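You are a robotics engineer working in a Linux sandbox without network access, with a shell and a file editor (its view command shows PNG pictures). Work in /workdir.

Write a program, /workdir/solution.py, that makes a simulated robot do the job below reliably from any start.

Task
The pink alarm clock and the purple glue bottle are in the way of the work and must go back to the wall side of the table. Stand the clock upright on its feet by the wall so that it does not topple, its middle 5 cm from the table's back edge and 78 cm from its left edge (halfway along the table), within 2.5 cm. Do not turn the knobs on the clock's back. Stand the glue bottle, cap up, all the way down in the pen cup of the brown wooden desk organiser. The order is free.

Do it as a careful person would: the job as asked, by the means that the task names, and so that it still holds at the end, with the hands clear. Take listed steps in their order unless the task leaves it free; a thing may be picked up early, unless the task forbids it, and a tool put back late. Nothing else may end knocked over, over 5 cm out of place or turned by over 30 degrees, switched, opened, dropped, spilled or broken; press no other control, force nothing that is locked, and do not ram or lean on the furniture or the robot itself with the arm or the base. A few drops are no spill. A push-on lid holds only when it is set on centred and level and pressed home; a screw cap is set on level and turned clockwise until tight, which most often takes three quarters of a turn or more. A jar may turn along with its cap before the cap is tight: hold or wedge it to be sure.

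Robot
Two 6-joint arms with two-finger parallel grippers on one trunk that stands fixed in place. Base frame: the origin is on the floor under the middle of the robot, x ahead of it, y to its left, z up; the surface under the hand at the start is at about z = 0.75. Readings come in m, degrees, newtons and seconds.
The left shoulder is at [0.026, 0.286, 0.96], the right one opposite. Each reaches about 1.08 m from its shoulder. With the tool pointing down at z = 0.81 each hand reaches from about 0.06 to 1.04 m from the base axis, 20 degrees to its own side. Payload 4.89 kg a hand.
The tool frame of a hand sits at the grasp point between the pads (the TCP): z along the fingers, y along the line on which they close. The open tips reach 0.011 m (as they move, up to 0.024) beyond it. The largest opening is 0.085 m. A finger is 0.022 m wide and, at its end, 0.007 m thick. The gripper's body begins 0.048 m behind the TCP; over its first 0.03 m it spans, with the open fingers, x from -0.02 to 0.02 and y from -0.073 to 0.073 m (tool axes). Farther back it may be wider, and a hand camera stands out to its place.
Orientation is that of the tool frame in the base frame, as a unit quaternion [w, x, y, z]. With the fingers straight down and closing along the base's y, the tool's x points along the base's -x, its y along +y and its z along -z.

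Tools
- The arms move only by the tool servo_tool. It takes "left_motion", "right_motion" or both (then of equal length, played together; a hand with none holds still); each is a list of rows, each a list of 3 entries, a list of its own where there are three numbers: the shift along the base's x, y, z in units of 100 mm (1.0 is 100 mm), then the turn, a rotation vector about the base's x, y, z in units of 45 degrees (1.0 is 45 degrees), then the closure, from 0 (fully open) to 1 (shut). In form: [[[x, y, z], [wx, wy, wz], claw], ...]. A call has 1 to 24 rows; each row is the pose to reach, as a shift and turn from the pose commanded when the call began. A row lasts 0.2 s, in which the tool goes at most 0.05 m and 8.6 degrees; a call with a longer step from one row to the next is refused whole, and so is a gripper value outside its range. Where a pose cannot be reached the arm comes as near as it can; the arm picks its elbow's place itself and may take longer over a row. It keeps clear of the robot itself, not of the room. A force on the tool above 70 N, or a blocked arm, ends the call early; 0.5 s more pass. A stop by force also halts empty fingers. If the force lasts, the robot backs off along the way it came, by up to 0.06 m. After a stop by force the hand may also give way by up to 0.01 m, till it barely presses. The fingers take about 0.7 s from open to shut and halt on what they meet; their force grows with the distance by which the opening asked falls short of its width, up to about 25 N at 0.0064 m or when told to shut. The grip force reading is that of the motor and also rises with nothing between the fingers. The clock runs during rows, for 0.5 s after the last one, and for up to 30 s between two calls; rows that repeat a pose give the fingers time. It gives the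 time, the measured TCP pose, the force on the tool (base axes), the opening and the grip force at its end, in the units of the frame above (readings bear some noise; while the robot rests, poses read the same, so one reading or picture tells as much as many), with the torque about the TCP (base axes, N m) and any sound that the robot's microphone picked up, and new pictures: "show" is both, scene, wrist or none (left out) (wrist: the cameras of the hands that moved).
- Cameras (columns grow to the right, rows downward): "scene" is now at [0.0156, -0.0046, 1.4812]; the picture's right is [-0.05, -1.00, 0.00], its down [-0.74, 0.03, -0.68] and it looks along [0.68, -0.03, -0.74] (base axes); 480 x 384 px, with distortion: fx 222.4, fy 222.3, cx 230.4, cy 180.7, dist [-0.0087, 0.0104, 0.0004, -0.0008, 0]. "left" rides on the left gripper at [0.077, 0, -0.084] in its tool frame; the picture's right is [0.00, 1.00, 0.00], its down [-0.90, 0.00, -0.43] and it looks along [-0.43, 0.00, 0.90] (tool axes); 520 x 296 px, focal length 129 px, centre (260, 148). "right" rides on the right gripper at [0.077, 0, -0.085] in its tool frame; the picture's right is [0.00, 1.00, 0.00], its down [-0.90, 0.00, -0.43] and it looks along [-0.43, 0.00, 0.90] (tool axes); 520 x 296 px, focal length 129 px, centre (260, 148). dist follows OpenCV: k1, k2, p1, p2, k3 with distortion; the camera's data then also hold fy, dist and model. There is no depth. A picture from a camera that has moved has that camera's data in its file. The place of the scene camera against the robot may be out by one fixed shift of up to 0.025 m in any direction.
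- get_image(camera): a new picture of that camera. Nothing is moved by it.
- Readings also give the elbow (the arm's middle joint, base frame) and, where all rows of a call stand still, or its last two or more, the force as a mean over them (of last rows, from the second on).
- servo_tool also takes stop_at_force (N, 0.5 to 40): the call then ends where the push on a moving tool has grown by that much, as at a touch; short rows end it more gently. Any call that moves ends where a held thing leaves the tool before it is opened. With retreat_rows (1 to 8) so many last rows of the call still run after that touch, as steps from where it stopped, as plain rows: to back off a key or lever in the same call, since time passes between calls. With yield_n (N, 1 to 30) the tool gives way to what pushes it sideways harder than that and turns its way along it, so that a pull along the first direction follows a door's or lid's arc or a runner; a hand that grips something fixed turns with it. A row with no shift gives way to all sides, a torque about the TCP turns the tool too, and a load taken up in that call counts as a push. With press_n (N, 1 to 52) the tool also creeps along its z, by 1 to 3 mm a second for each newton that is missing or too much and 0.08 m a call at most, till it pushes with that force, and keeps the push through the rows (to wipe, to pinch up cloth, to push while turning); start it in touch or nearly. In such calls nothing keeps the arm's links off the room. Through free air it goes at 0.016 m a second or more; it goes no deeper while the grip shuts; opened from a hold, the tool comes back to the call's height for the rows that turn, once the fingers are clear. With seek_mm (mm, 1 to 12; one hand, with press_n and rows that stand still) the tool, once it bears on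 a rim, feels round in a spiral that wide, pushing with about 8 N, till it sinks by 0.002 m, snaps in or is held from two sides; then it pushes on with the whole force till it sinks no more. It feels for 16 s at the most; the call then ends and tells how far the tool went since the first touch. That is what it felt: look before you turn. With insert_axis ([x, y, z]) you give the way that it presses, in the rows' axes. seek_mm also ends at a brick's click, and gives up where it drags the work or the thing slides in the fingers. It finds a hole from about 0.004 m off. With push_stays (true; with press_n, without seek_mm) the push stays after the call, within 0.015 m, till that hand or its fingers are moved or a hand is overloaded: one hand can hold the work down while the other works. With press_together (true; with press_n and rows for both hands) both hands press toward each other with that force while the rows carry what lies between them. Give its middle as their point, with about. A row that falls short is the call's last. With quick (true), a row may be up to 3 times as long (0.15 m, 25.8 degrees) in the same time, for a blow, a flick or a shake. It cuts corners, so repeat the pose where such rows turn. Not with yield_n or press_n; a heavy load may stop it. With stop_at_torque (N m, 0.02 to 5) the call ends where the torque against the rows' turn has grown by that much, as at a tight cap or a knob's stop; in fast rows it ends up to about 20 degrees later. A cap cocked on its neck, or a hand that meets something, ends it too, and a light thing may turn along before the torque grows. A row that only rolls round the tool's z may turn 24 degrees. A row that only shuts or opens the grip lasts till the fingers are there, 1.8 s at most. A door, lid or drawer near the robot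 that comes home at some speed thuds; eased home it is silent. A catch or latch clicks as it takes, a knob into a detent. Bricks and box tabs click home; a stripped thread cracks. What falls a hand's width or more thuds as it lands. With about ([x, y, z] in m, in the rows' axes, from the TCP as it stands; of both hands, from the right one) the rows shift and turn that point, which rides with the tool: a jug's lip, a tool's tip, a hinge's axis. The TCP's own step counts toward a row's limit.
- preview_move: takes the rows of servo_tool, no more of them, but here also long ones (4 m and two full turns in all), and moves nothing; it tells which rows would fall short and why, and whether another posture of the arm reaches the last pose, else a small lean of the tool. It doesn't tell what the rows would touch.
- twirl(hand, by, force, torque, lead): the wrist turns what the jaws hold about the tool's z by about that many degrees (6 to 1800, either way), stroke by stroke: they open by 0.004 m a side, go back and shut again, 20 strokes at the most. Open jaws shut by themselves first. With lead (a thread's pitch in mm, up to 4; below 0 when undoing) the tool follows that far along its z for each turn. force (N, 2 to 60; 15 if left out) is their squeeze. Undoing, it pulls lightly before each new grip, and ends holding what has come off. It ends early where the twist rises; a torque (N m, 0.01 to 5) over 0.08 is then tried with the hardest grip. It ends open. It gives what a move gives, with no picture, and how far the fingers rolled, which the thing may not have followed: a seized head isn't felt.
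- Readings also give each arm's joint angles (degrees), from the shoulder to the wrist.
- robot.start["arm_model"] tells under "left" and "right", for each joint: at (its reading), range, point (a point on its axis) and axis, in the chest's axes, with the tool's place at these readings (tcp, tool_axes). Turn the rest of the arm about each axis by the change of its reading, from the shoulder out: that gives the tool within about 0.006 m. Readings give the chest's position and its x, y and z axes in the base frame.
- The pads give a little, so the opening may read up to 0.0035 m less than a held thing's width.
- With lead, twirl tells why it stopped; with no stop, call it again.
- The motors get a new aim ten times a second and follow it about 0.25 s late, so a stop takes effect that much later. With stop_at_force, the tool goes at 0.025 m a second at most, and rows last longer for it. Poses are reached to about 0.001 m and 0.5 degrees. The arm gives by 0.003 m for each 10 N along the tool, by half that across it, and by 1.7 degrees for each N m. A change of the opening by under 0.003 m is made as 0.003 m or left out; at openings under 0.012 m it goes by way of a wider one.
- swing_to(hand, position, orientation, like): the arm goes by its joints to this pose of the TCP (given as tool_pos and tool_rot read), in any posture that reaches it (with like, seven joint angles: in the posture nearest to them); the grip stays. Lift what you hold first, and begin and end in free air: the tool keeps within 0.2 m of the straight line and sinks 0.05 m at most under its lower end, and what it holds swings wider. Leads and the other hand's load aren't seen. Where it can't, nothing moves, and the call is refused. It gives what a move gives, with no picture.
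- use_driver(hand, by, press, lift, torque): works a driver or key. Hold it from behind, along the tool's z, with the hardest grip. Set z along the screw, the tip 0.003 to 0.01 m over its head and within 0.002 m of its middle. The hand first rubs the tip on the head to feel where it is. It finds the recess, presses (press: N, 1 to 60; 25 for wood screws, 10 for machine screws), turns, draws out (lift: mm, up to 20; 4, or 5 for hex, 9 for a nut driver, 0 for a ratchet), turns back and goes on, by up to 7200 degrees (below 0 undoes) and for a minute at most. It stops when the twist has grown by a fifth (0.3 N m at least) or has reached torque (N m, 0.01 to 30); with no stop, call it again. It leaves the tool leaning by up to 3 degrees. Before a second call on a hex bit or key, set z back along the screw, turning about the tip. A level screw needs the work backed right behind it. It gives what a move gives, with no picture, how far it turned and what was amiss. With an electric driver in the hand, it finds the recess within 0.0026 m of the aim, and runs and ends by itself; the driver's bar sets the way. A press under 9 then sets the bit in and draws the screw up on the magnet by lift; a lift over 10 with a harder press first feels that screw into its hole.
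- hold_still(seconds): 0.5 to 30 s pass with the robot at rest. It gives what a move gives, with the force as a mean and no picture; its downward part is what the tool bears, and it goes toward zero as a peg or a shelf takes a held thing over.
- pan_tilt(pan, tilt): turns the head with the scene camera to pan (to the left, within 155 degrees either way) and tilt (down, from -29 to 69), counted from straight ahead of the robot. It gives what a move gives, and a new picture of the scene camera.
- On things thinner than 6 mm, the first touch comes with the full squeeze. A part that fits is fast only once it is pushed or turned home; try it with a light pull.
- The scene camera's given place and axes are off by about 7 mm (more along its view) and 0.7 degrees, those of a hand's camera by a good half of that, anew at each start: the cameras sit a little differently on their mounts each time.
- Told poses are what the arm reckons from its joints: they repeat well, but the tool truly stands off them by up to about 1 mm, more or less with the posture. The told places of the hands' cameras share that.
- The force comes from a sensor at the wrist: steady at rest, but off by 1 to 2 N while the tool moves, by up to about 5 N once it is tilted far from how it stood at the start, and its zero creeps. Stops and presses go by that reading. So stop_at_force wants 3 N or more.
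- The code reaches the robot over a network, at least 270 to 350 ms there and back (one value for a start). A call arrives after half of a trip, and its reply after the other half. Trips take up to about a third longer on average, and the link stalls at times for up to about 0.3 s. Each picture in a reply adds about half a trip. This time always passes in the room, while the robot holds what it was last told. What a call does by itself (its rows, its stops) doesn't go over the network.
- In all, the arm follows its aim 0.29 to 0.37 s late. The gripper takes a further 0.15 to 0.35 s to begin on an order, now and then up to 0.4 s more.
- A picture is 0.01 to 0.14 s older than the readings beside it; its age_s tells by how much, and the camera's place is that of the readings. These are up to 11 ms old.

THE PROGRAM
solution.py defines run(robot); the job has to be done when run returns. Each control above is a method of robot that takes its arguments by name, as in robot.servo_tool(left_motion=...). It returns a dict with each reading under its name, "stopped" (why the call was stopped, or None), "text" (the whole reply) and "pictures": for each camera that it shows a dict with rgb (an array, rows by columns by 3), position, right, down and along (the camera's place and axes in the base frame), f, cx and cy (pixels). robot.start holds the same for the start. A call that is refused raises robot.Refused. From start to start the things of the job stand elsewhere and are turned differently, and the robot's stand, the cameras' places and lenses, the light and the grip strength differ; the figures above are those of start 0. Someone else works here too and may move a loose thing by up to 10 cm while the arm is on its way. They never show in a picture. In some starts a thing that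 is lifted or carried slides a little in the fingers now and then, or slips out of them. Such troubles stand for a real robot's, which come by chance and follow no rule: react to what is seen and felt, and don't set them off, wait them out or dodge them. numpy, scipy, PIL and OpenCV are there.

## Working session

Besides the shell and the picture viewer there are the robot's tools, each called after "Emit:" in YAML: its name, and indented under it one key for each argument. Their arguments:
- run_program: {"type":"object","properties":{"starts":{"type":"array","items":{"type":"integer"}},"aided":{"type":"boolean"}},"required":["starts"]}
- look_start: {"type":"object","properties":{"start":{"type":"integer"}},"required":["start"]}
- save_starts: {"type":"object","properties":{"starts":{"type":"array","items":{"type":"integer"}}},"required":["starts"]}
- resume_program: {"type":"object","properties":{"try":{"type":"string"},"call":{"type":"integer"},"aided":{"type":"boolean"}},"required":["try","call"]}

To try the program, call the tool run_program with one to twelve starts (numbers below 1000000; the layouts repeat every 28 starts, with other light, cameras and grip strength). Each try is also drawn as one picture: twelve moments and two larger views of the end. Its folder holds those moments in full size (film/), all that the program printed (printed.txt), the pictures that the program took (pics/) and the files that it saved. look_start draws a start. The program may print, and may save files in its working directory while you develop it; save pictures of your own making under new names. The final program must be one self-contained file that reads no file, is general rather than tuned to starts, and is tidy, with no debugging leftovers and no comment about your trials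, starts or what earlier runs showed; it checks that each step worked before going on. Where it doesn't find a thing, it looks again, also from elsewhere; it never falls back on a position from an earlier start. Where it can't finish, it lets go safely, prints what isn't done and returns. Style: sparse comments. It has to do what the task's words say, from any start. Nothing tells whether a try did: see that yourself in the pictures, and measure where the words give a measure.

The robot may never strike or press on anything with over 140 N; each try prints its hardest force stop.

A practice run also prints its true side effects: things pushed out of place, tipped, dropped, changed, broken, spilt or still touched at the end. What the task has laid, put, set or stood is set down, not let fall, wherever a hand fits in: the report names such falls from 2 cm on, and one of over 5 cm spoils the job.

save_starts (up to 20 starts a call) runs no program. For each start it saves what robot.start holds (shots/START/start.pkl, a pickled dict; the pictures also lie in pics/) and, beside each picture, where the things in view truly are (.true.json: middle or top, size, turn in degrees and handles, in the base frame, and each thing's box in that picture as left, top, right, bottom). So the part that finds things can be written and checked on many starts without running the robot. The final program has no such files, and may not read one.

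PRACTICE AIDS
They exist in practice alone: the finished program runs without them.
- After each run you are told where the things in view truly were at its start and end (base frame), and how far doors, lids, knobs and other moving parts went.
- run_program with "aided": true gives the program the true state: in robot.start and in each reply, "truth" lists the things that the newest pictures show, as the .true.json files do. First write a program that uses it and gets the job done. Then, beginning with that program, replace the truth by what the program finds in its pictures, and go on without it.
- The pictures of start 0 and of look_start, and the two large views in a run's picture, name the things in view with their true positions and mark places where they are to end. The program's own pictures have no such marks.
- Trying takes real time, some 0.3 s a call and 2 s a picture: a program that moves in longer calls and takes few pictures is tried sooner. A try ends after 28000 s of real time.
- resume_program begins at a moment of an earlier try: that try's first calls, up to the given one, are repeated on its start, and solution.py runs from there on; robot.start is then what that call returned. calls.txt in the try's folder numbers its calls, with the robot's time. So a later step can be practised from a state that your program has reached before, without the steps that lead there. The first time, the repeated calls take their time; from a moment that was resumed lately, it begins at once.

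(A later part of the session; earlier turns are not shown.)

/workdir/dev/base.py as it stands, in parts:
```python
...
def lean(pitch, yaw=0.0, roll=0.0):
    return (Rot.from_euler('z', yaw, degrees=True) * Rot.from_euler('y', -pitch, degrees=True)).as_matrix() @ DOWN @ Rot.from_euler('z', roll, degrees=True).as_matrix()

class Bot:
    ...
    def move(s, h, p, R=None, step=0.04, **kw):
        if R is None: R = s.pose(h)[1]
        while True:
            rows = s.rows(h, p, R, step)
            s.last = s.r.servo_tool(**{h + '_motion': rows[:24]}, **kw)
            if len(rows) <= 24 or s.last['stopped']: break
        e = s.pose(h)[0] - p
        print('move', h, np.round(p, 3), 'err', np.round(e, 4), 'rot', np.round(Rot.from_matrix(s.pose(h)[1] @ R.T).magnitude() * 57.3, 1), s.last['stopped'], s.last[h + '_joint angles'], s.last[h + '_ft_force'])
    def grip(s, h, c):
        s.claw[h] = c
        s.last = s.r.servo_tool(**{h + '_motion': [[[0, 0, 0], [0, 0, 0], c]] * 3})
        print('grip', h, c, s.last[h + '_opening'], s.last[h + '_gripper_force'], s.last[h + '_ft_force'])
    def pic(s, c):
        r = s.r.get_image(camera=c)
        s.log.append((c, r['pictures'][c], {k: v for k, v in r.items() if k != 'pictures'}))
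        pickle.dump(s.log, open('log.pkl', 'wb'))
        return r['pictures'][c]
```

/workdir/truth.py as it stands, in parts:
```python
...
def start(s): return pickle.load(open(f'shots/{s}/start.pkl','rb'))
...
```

View /tmp/a.png

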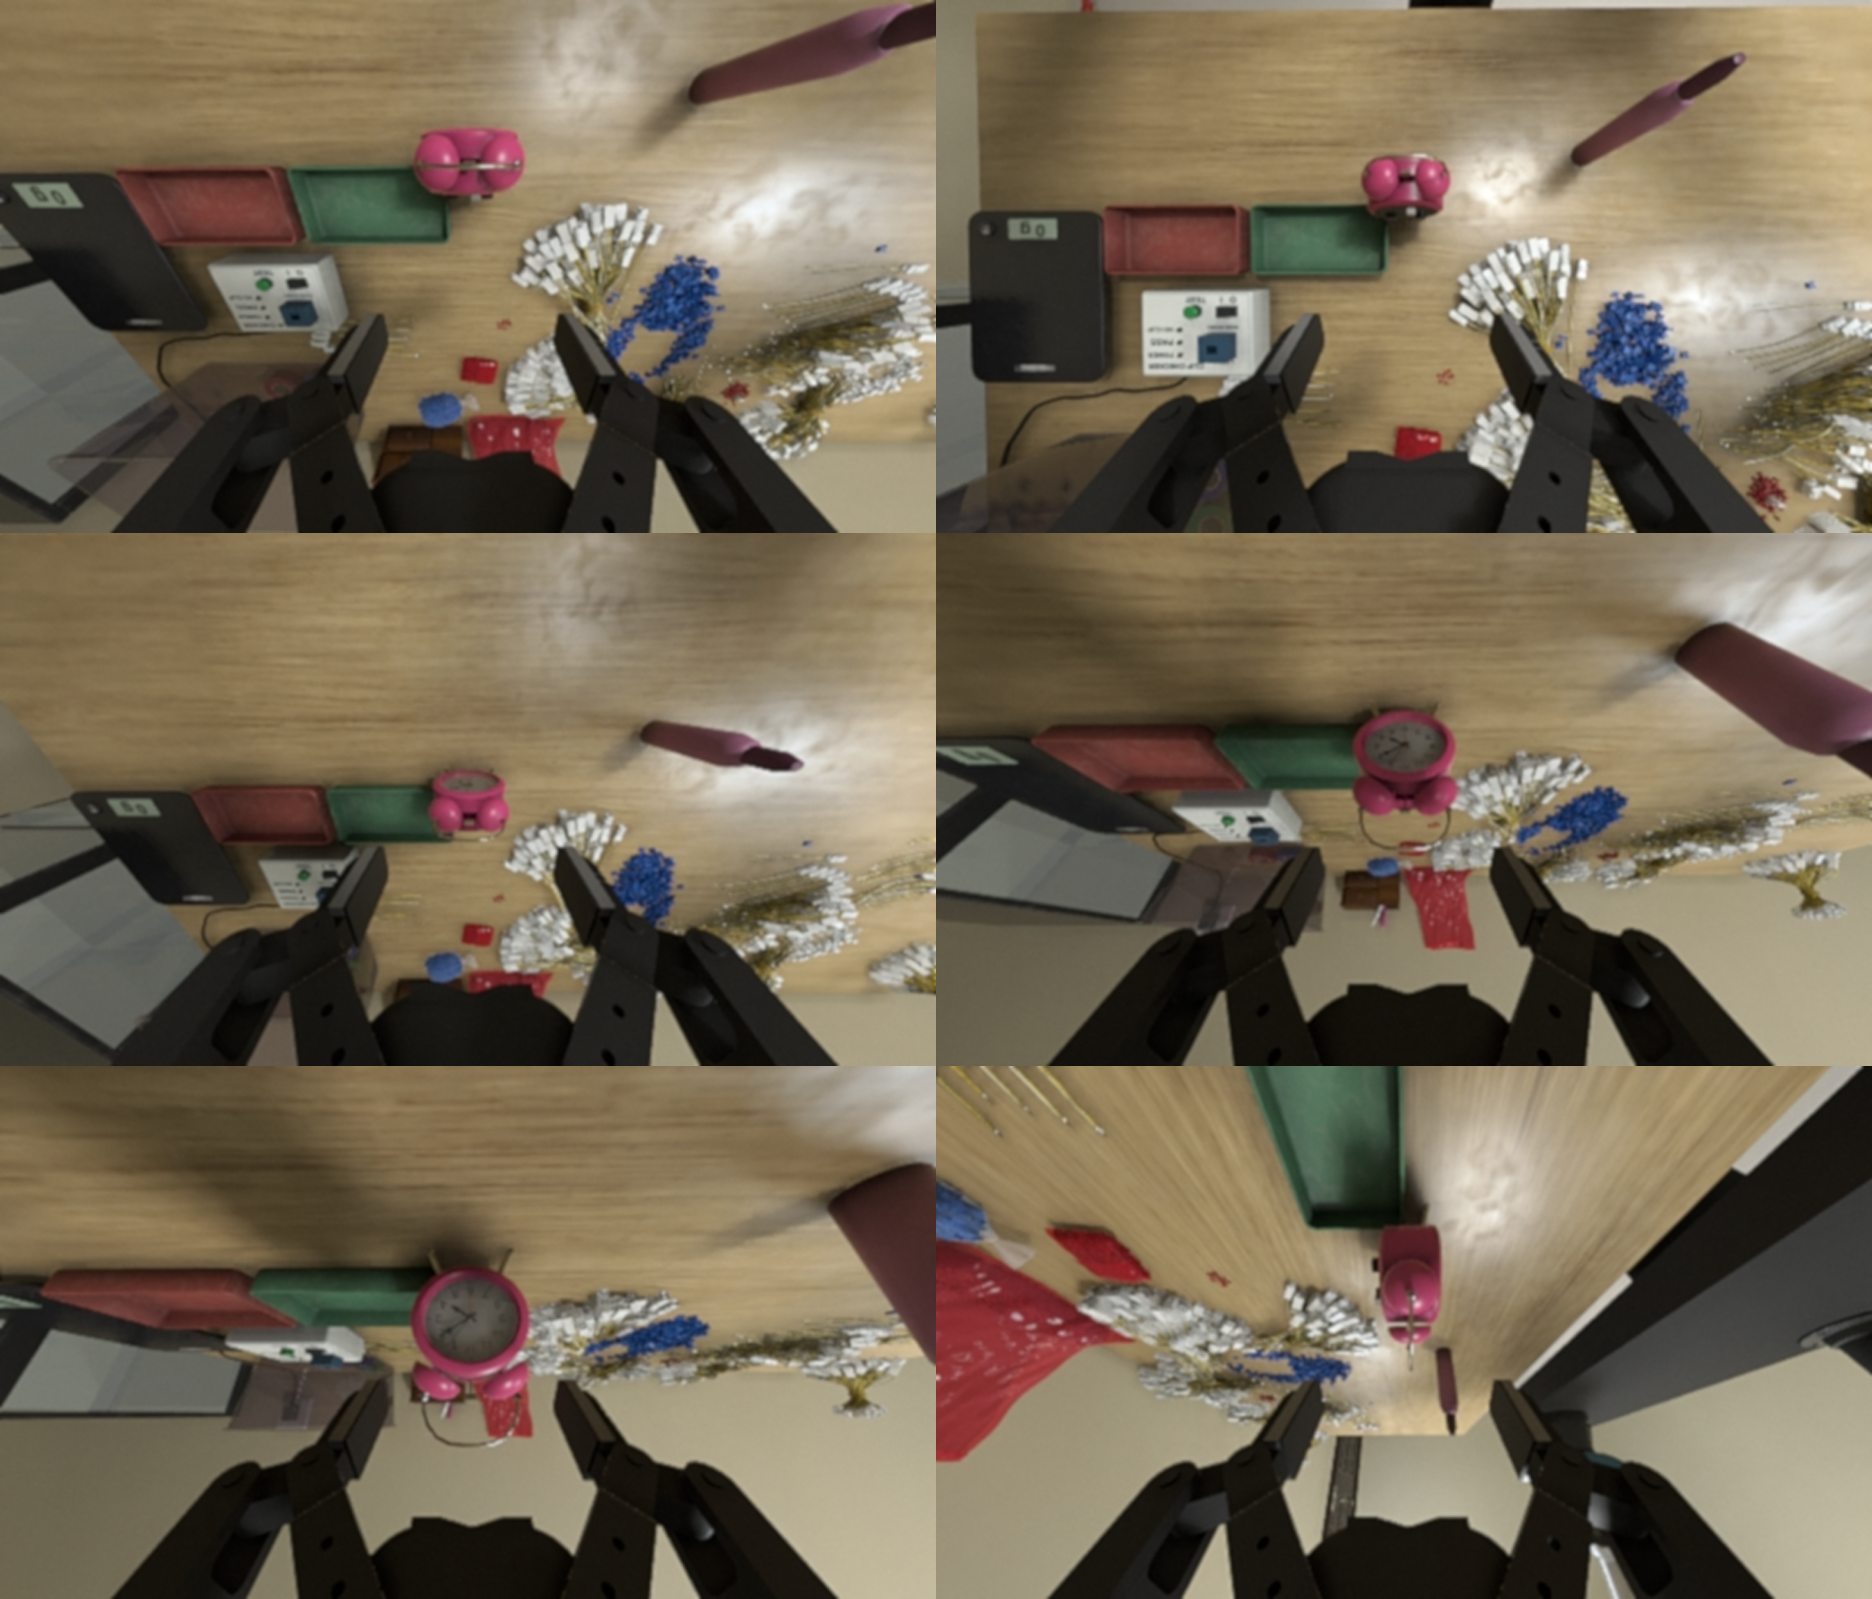

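View /tmp/b.png

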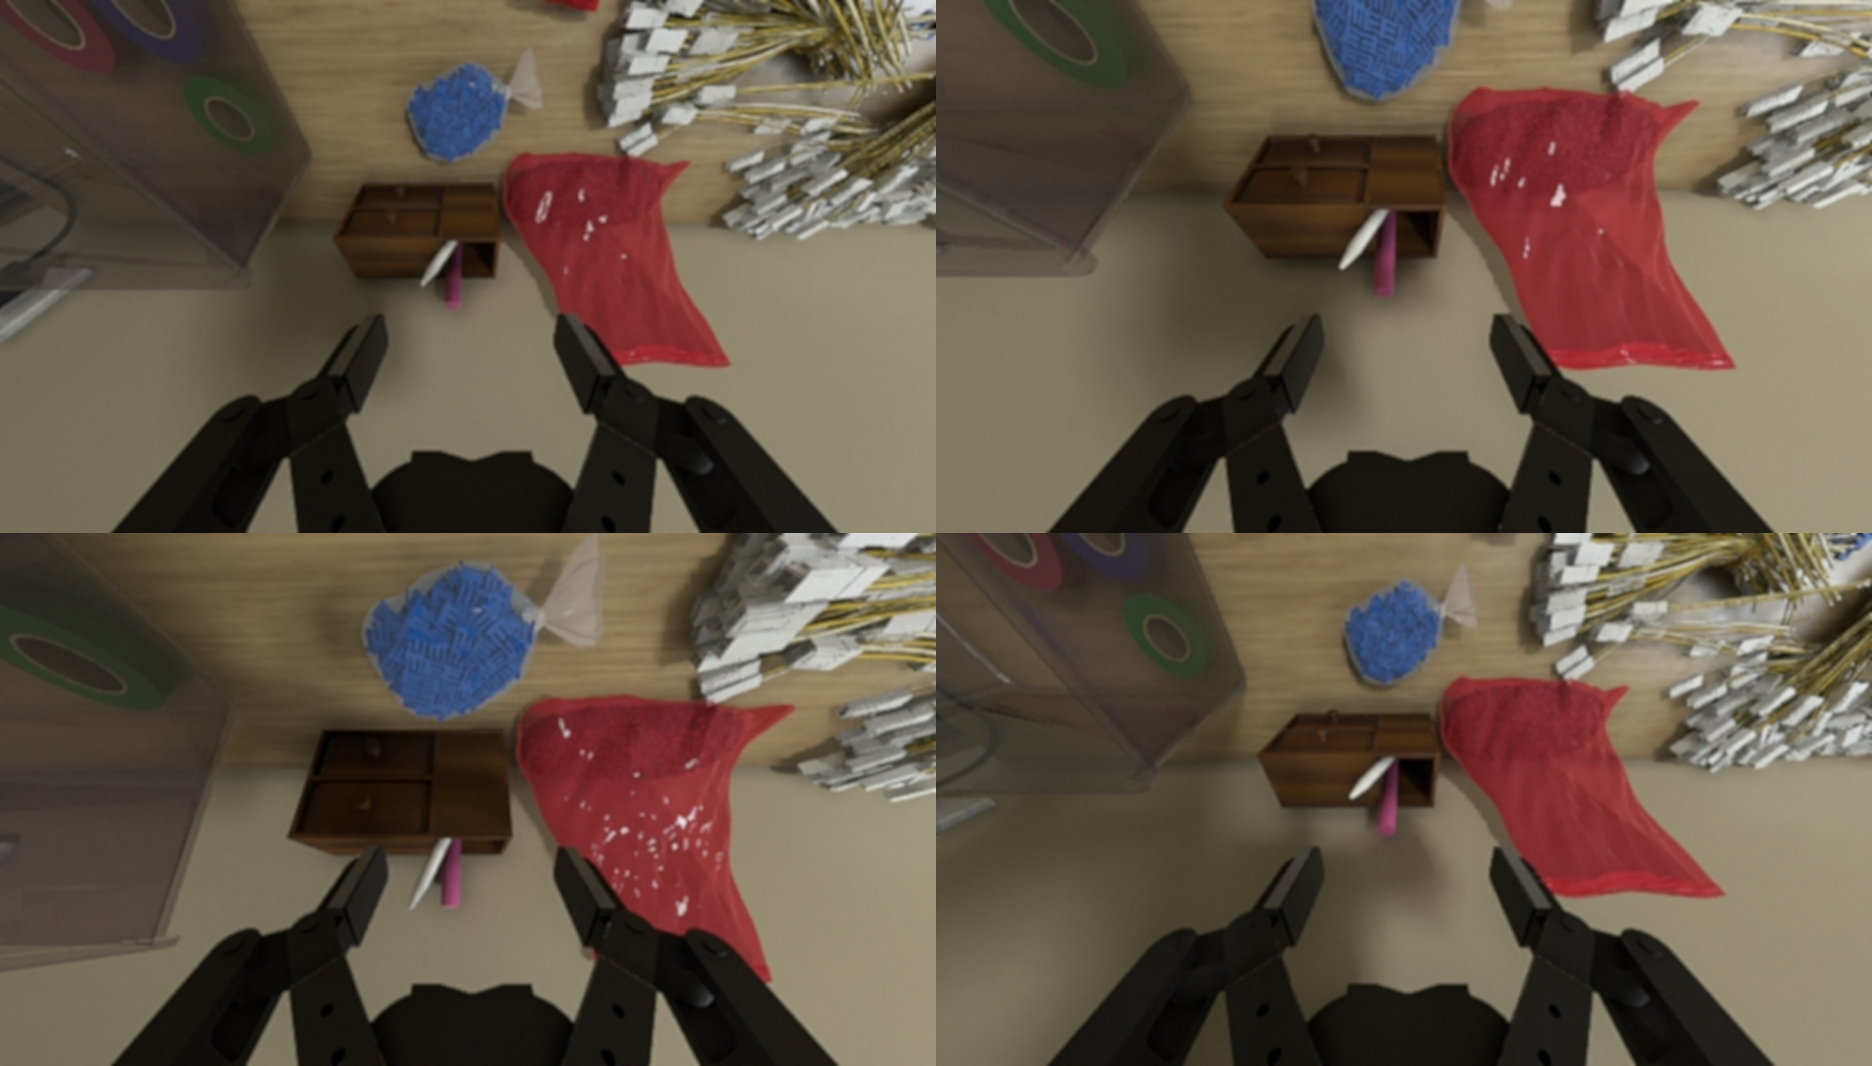

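View /tmp/c.png

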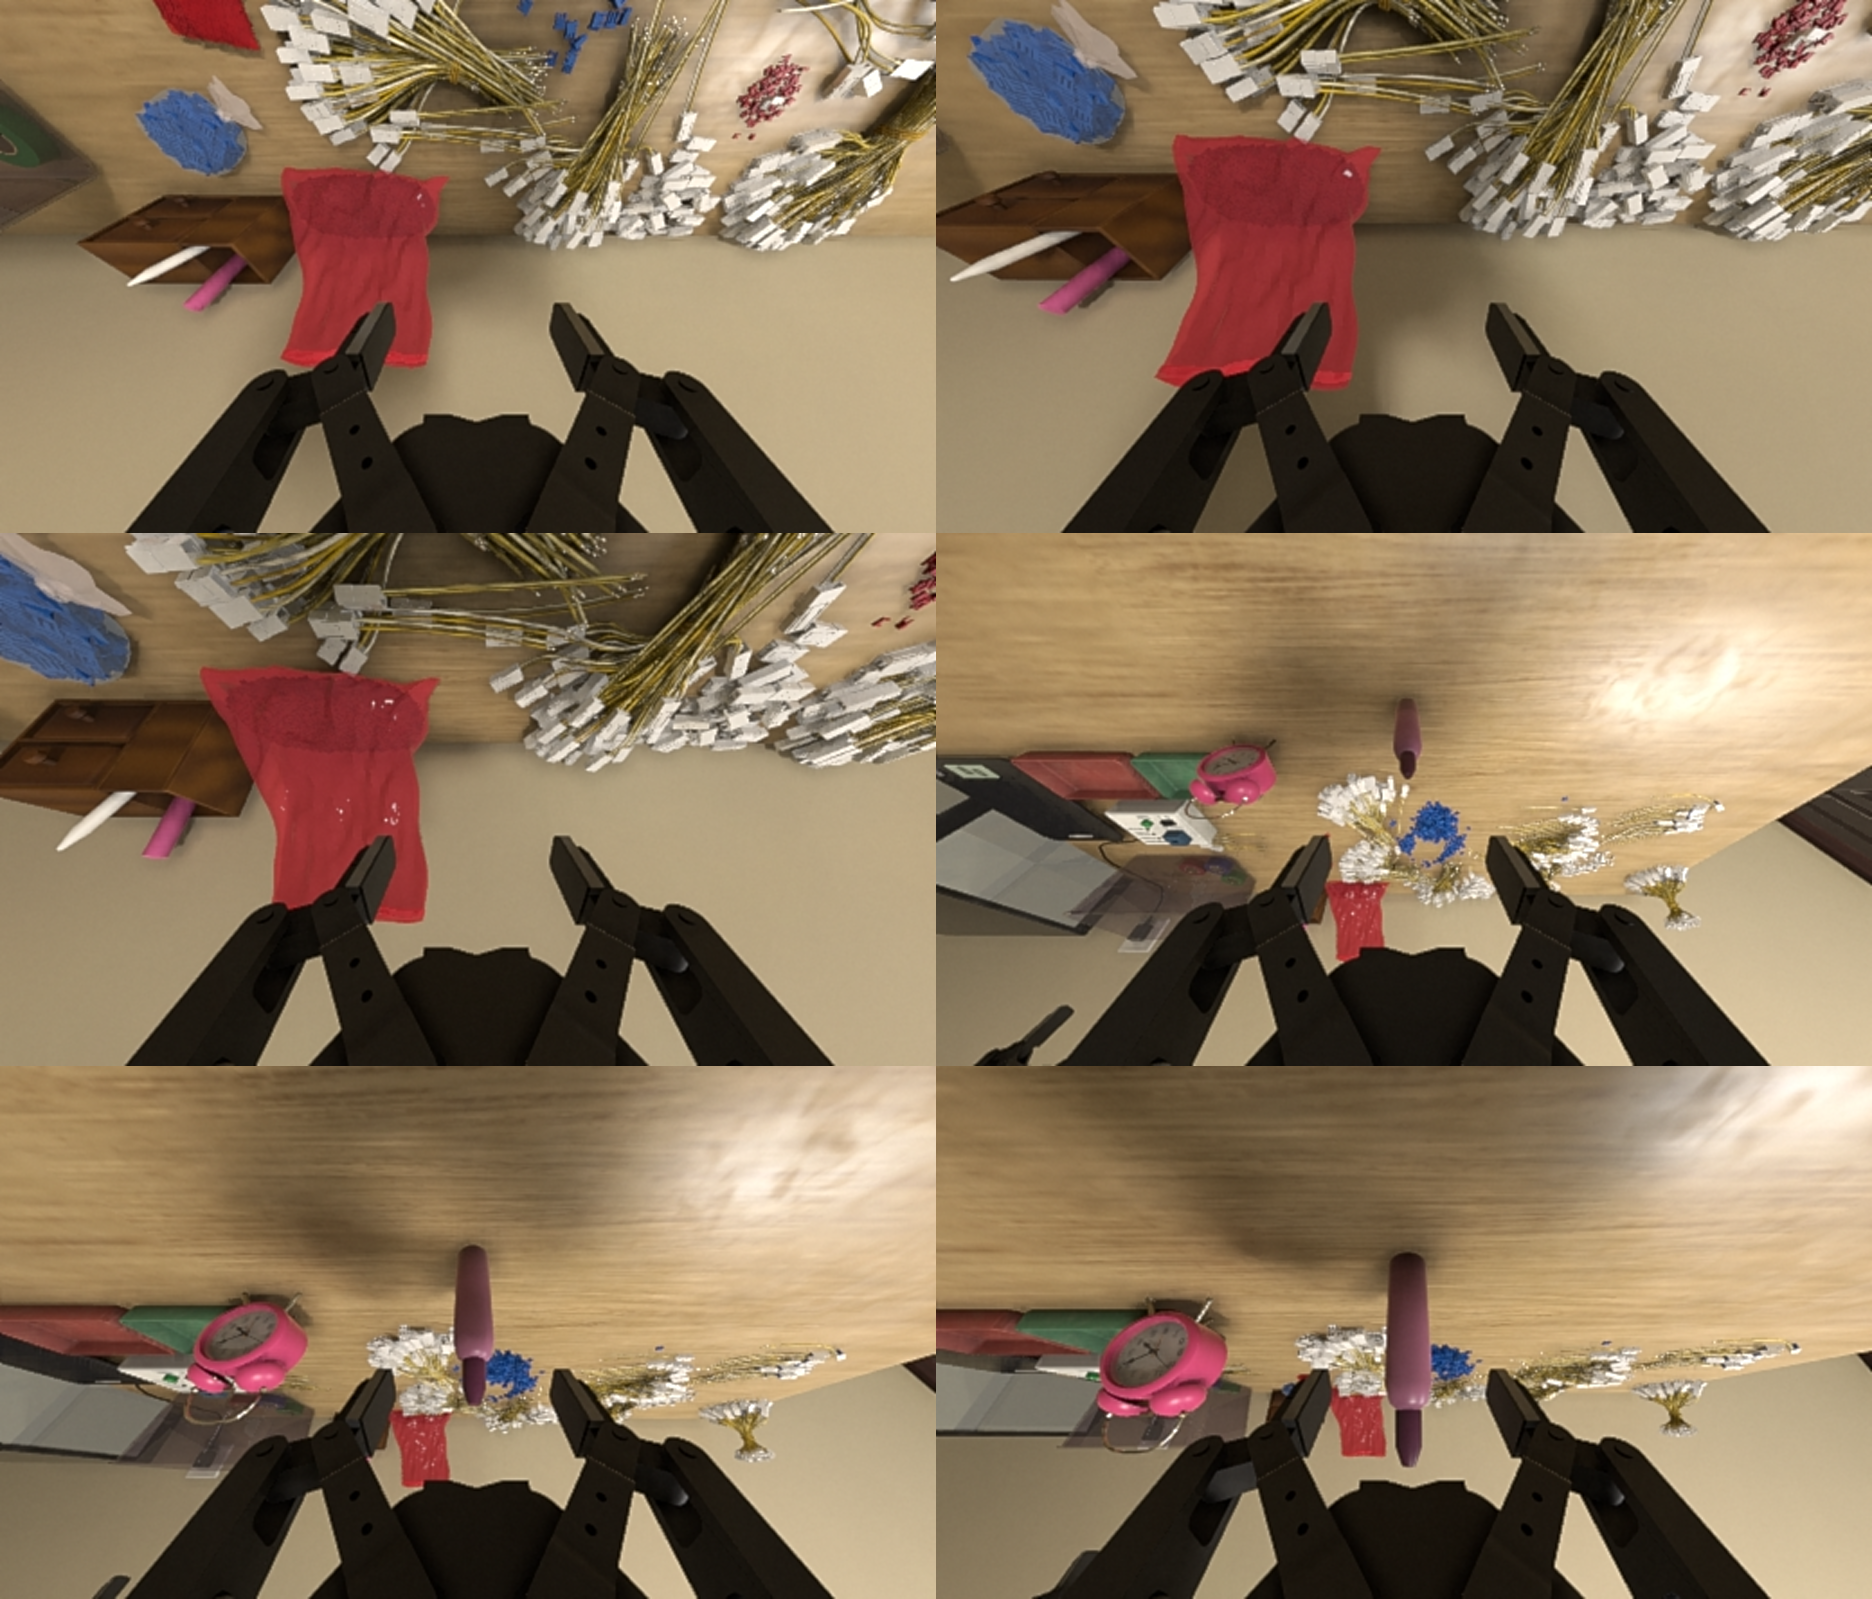

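```bash
cd /workdir; cat dev/base.py > solution.py; cat >> solution.py <<'E'

def aim(target, dist, R):
    along = R @ np.array([-0.43, 0, 0.903])
    view = Rot.from_rotvec(R[:, 1] * 0.3).apply(along)
    return np.array(target) - dist * view - R @ np.array([0.077, 0, -0.085])

def run(robot):
    b = Bot(robot)
    T = {t['name']: t for t in robot.start['truth']}
    tx, ty, _ = T['work table']['centre']
    for h, o, sg in (('right', 'left', -1), ('left', 'right', 1)):
        b.move(o, [0.55, -sg * 0.5, 1.1], lean(0))
        tg = [tx + 0.08, ty - 0.1 if h == 'right' else ty + 0.02, 0.75]
        for pitch, yaw, side, dist in ((0, 0, 0, .36), (25, 0, 0, .34), (-20, 0, 0, .33), (10, 50, 0, .33), (10, 90, 0, .36), (10, -50, 0, .33), (0, -90, 0, .36), (0, 0, 22, .34), (0, 0, -22, .34), (10, 0, 0, .29)):
            R = Rot.from_euler('x', side, degrees=True).as_matrix() @ lean(pitch, yaw)
            b.move(h, aim(tg, dist, R), R); b.pic(h)
        b.move(h, [tx + 0.25, sg * 0.2, 1.1], lean(35)); b.pic(h)
        for c in (0.3, 0.65, 1.0, 0.0):
            b.grip(h, c); b.pic(h)
E
```

```text
(no output)
```

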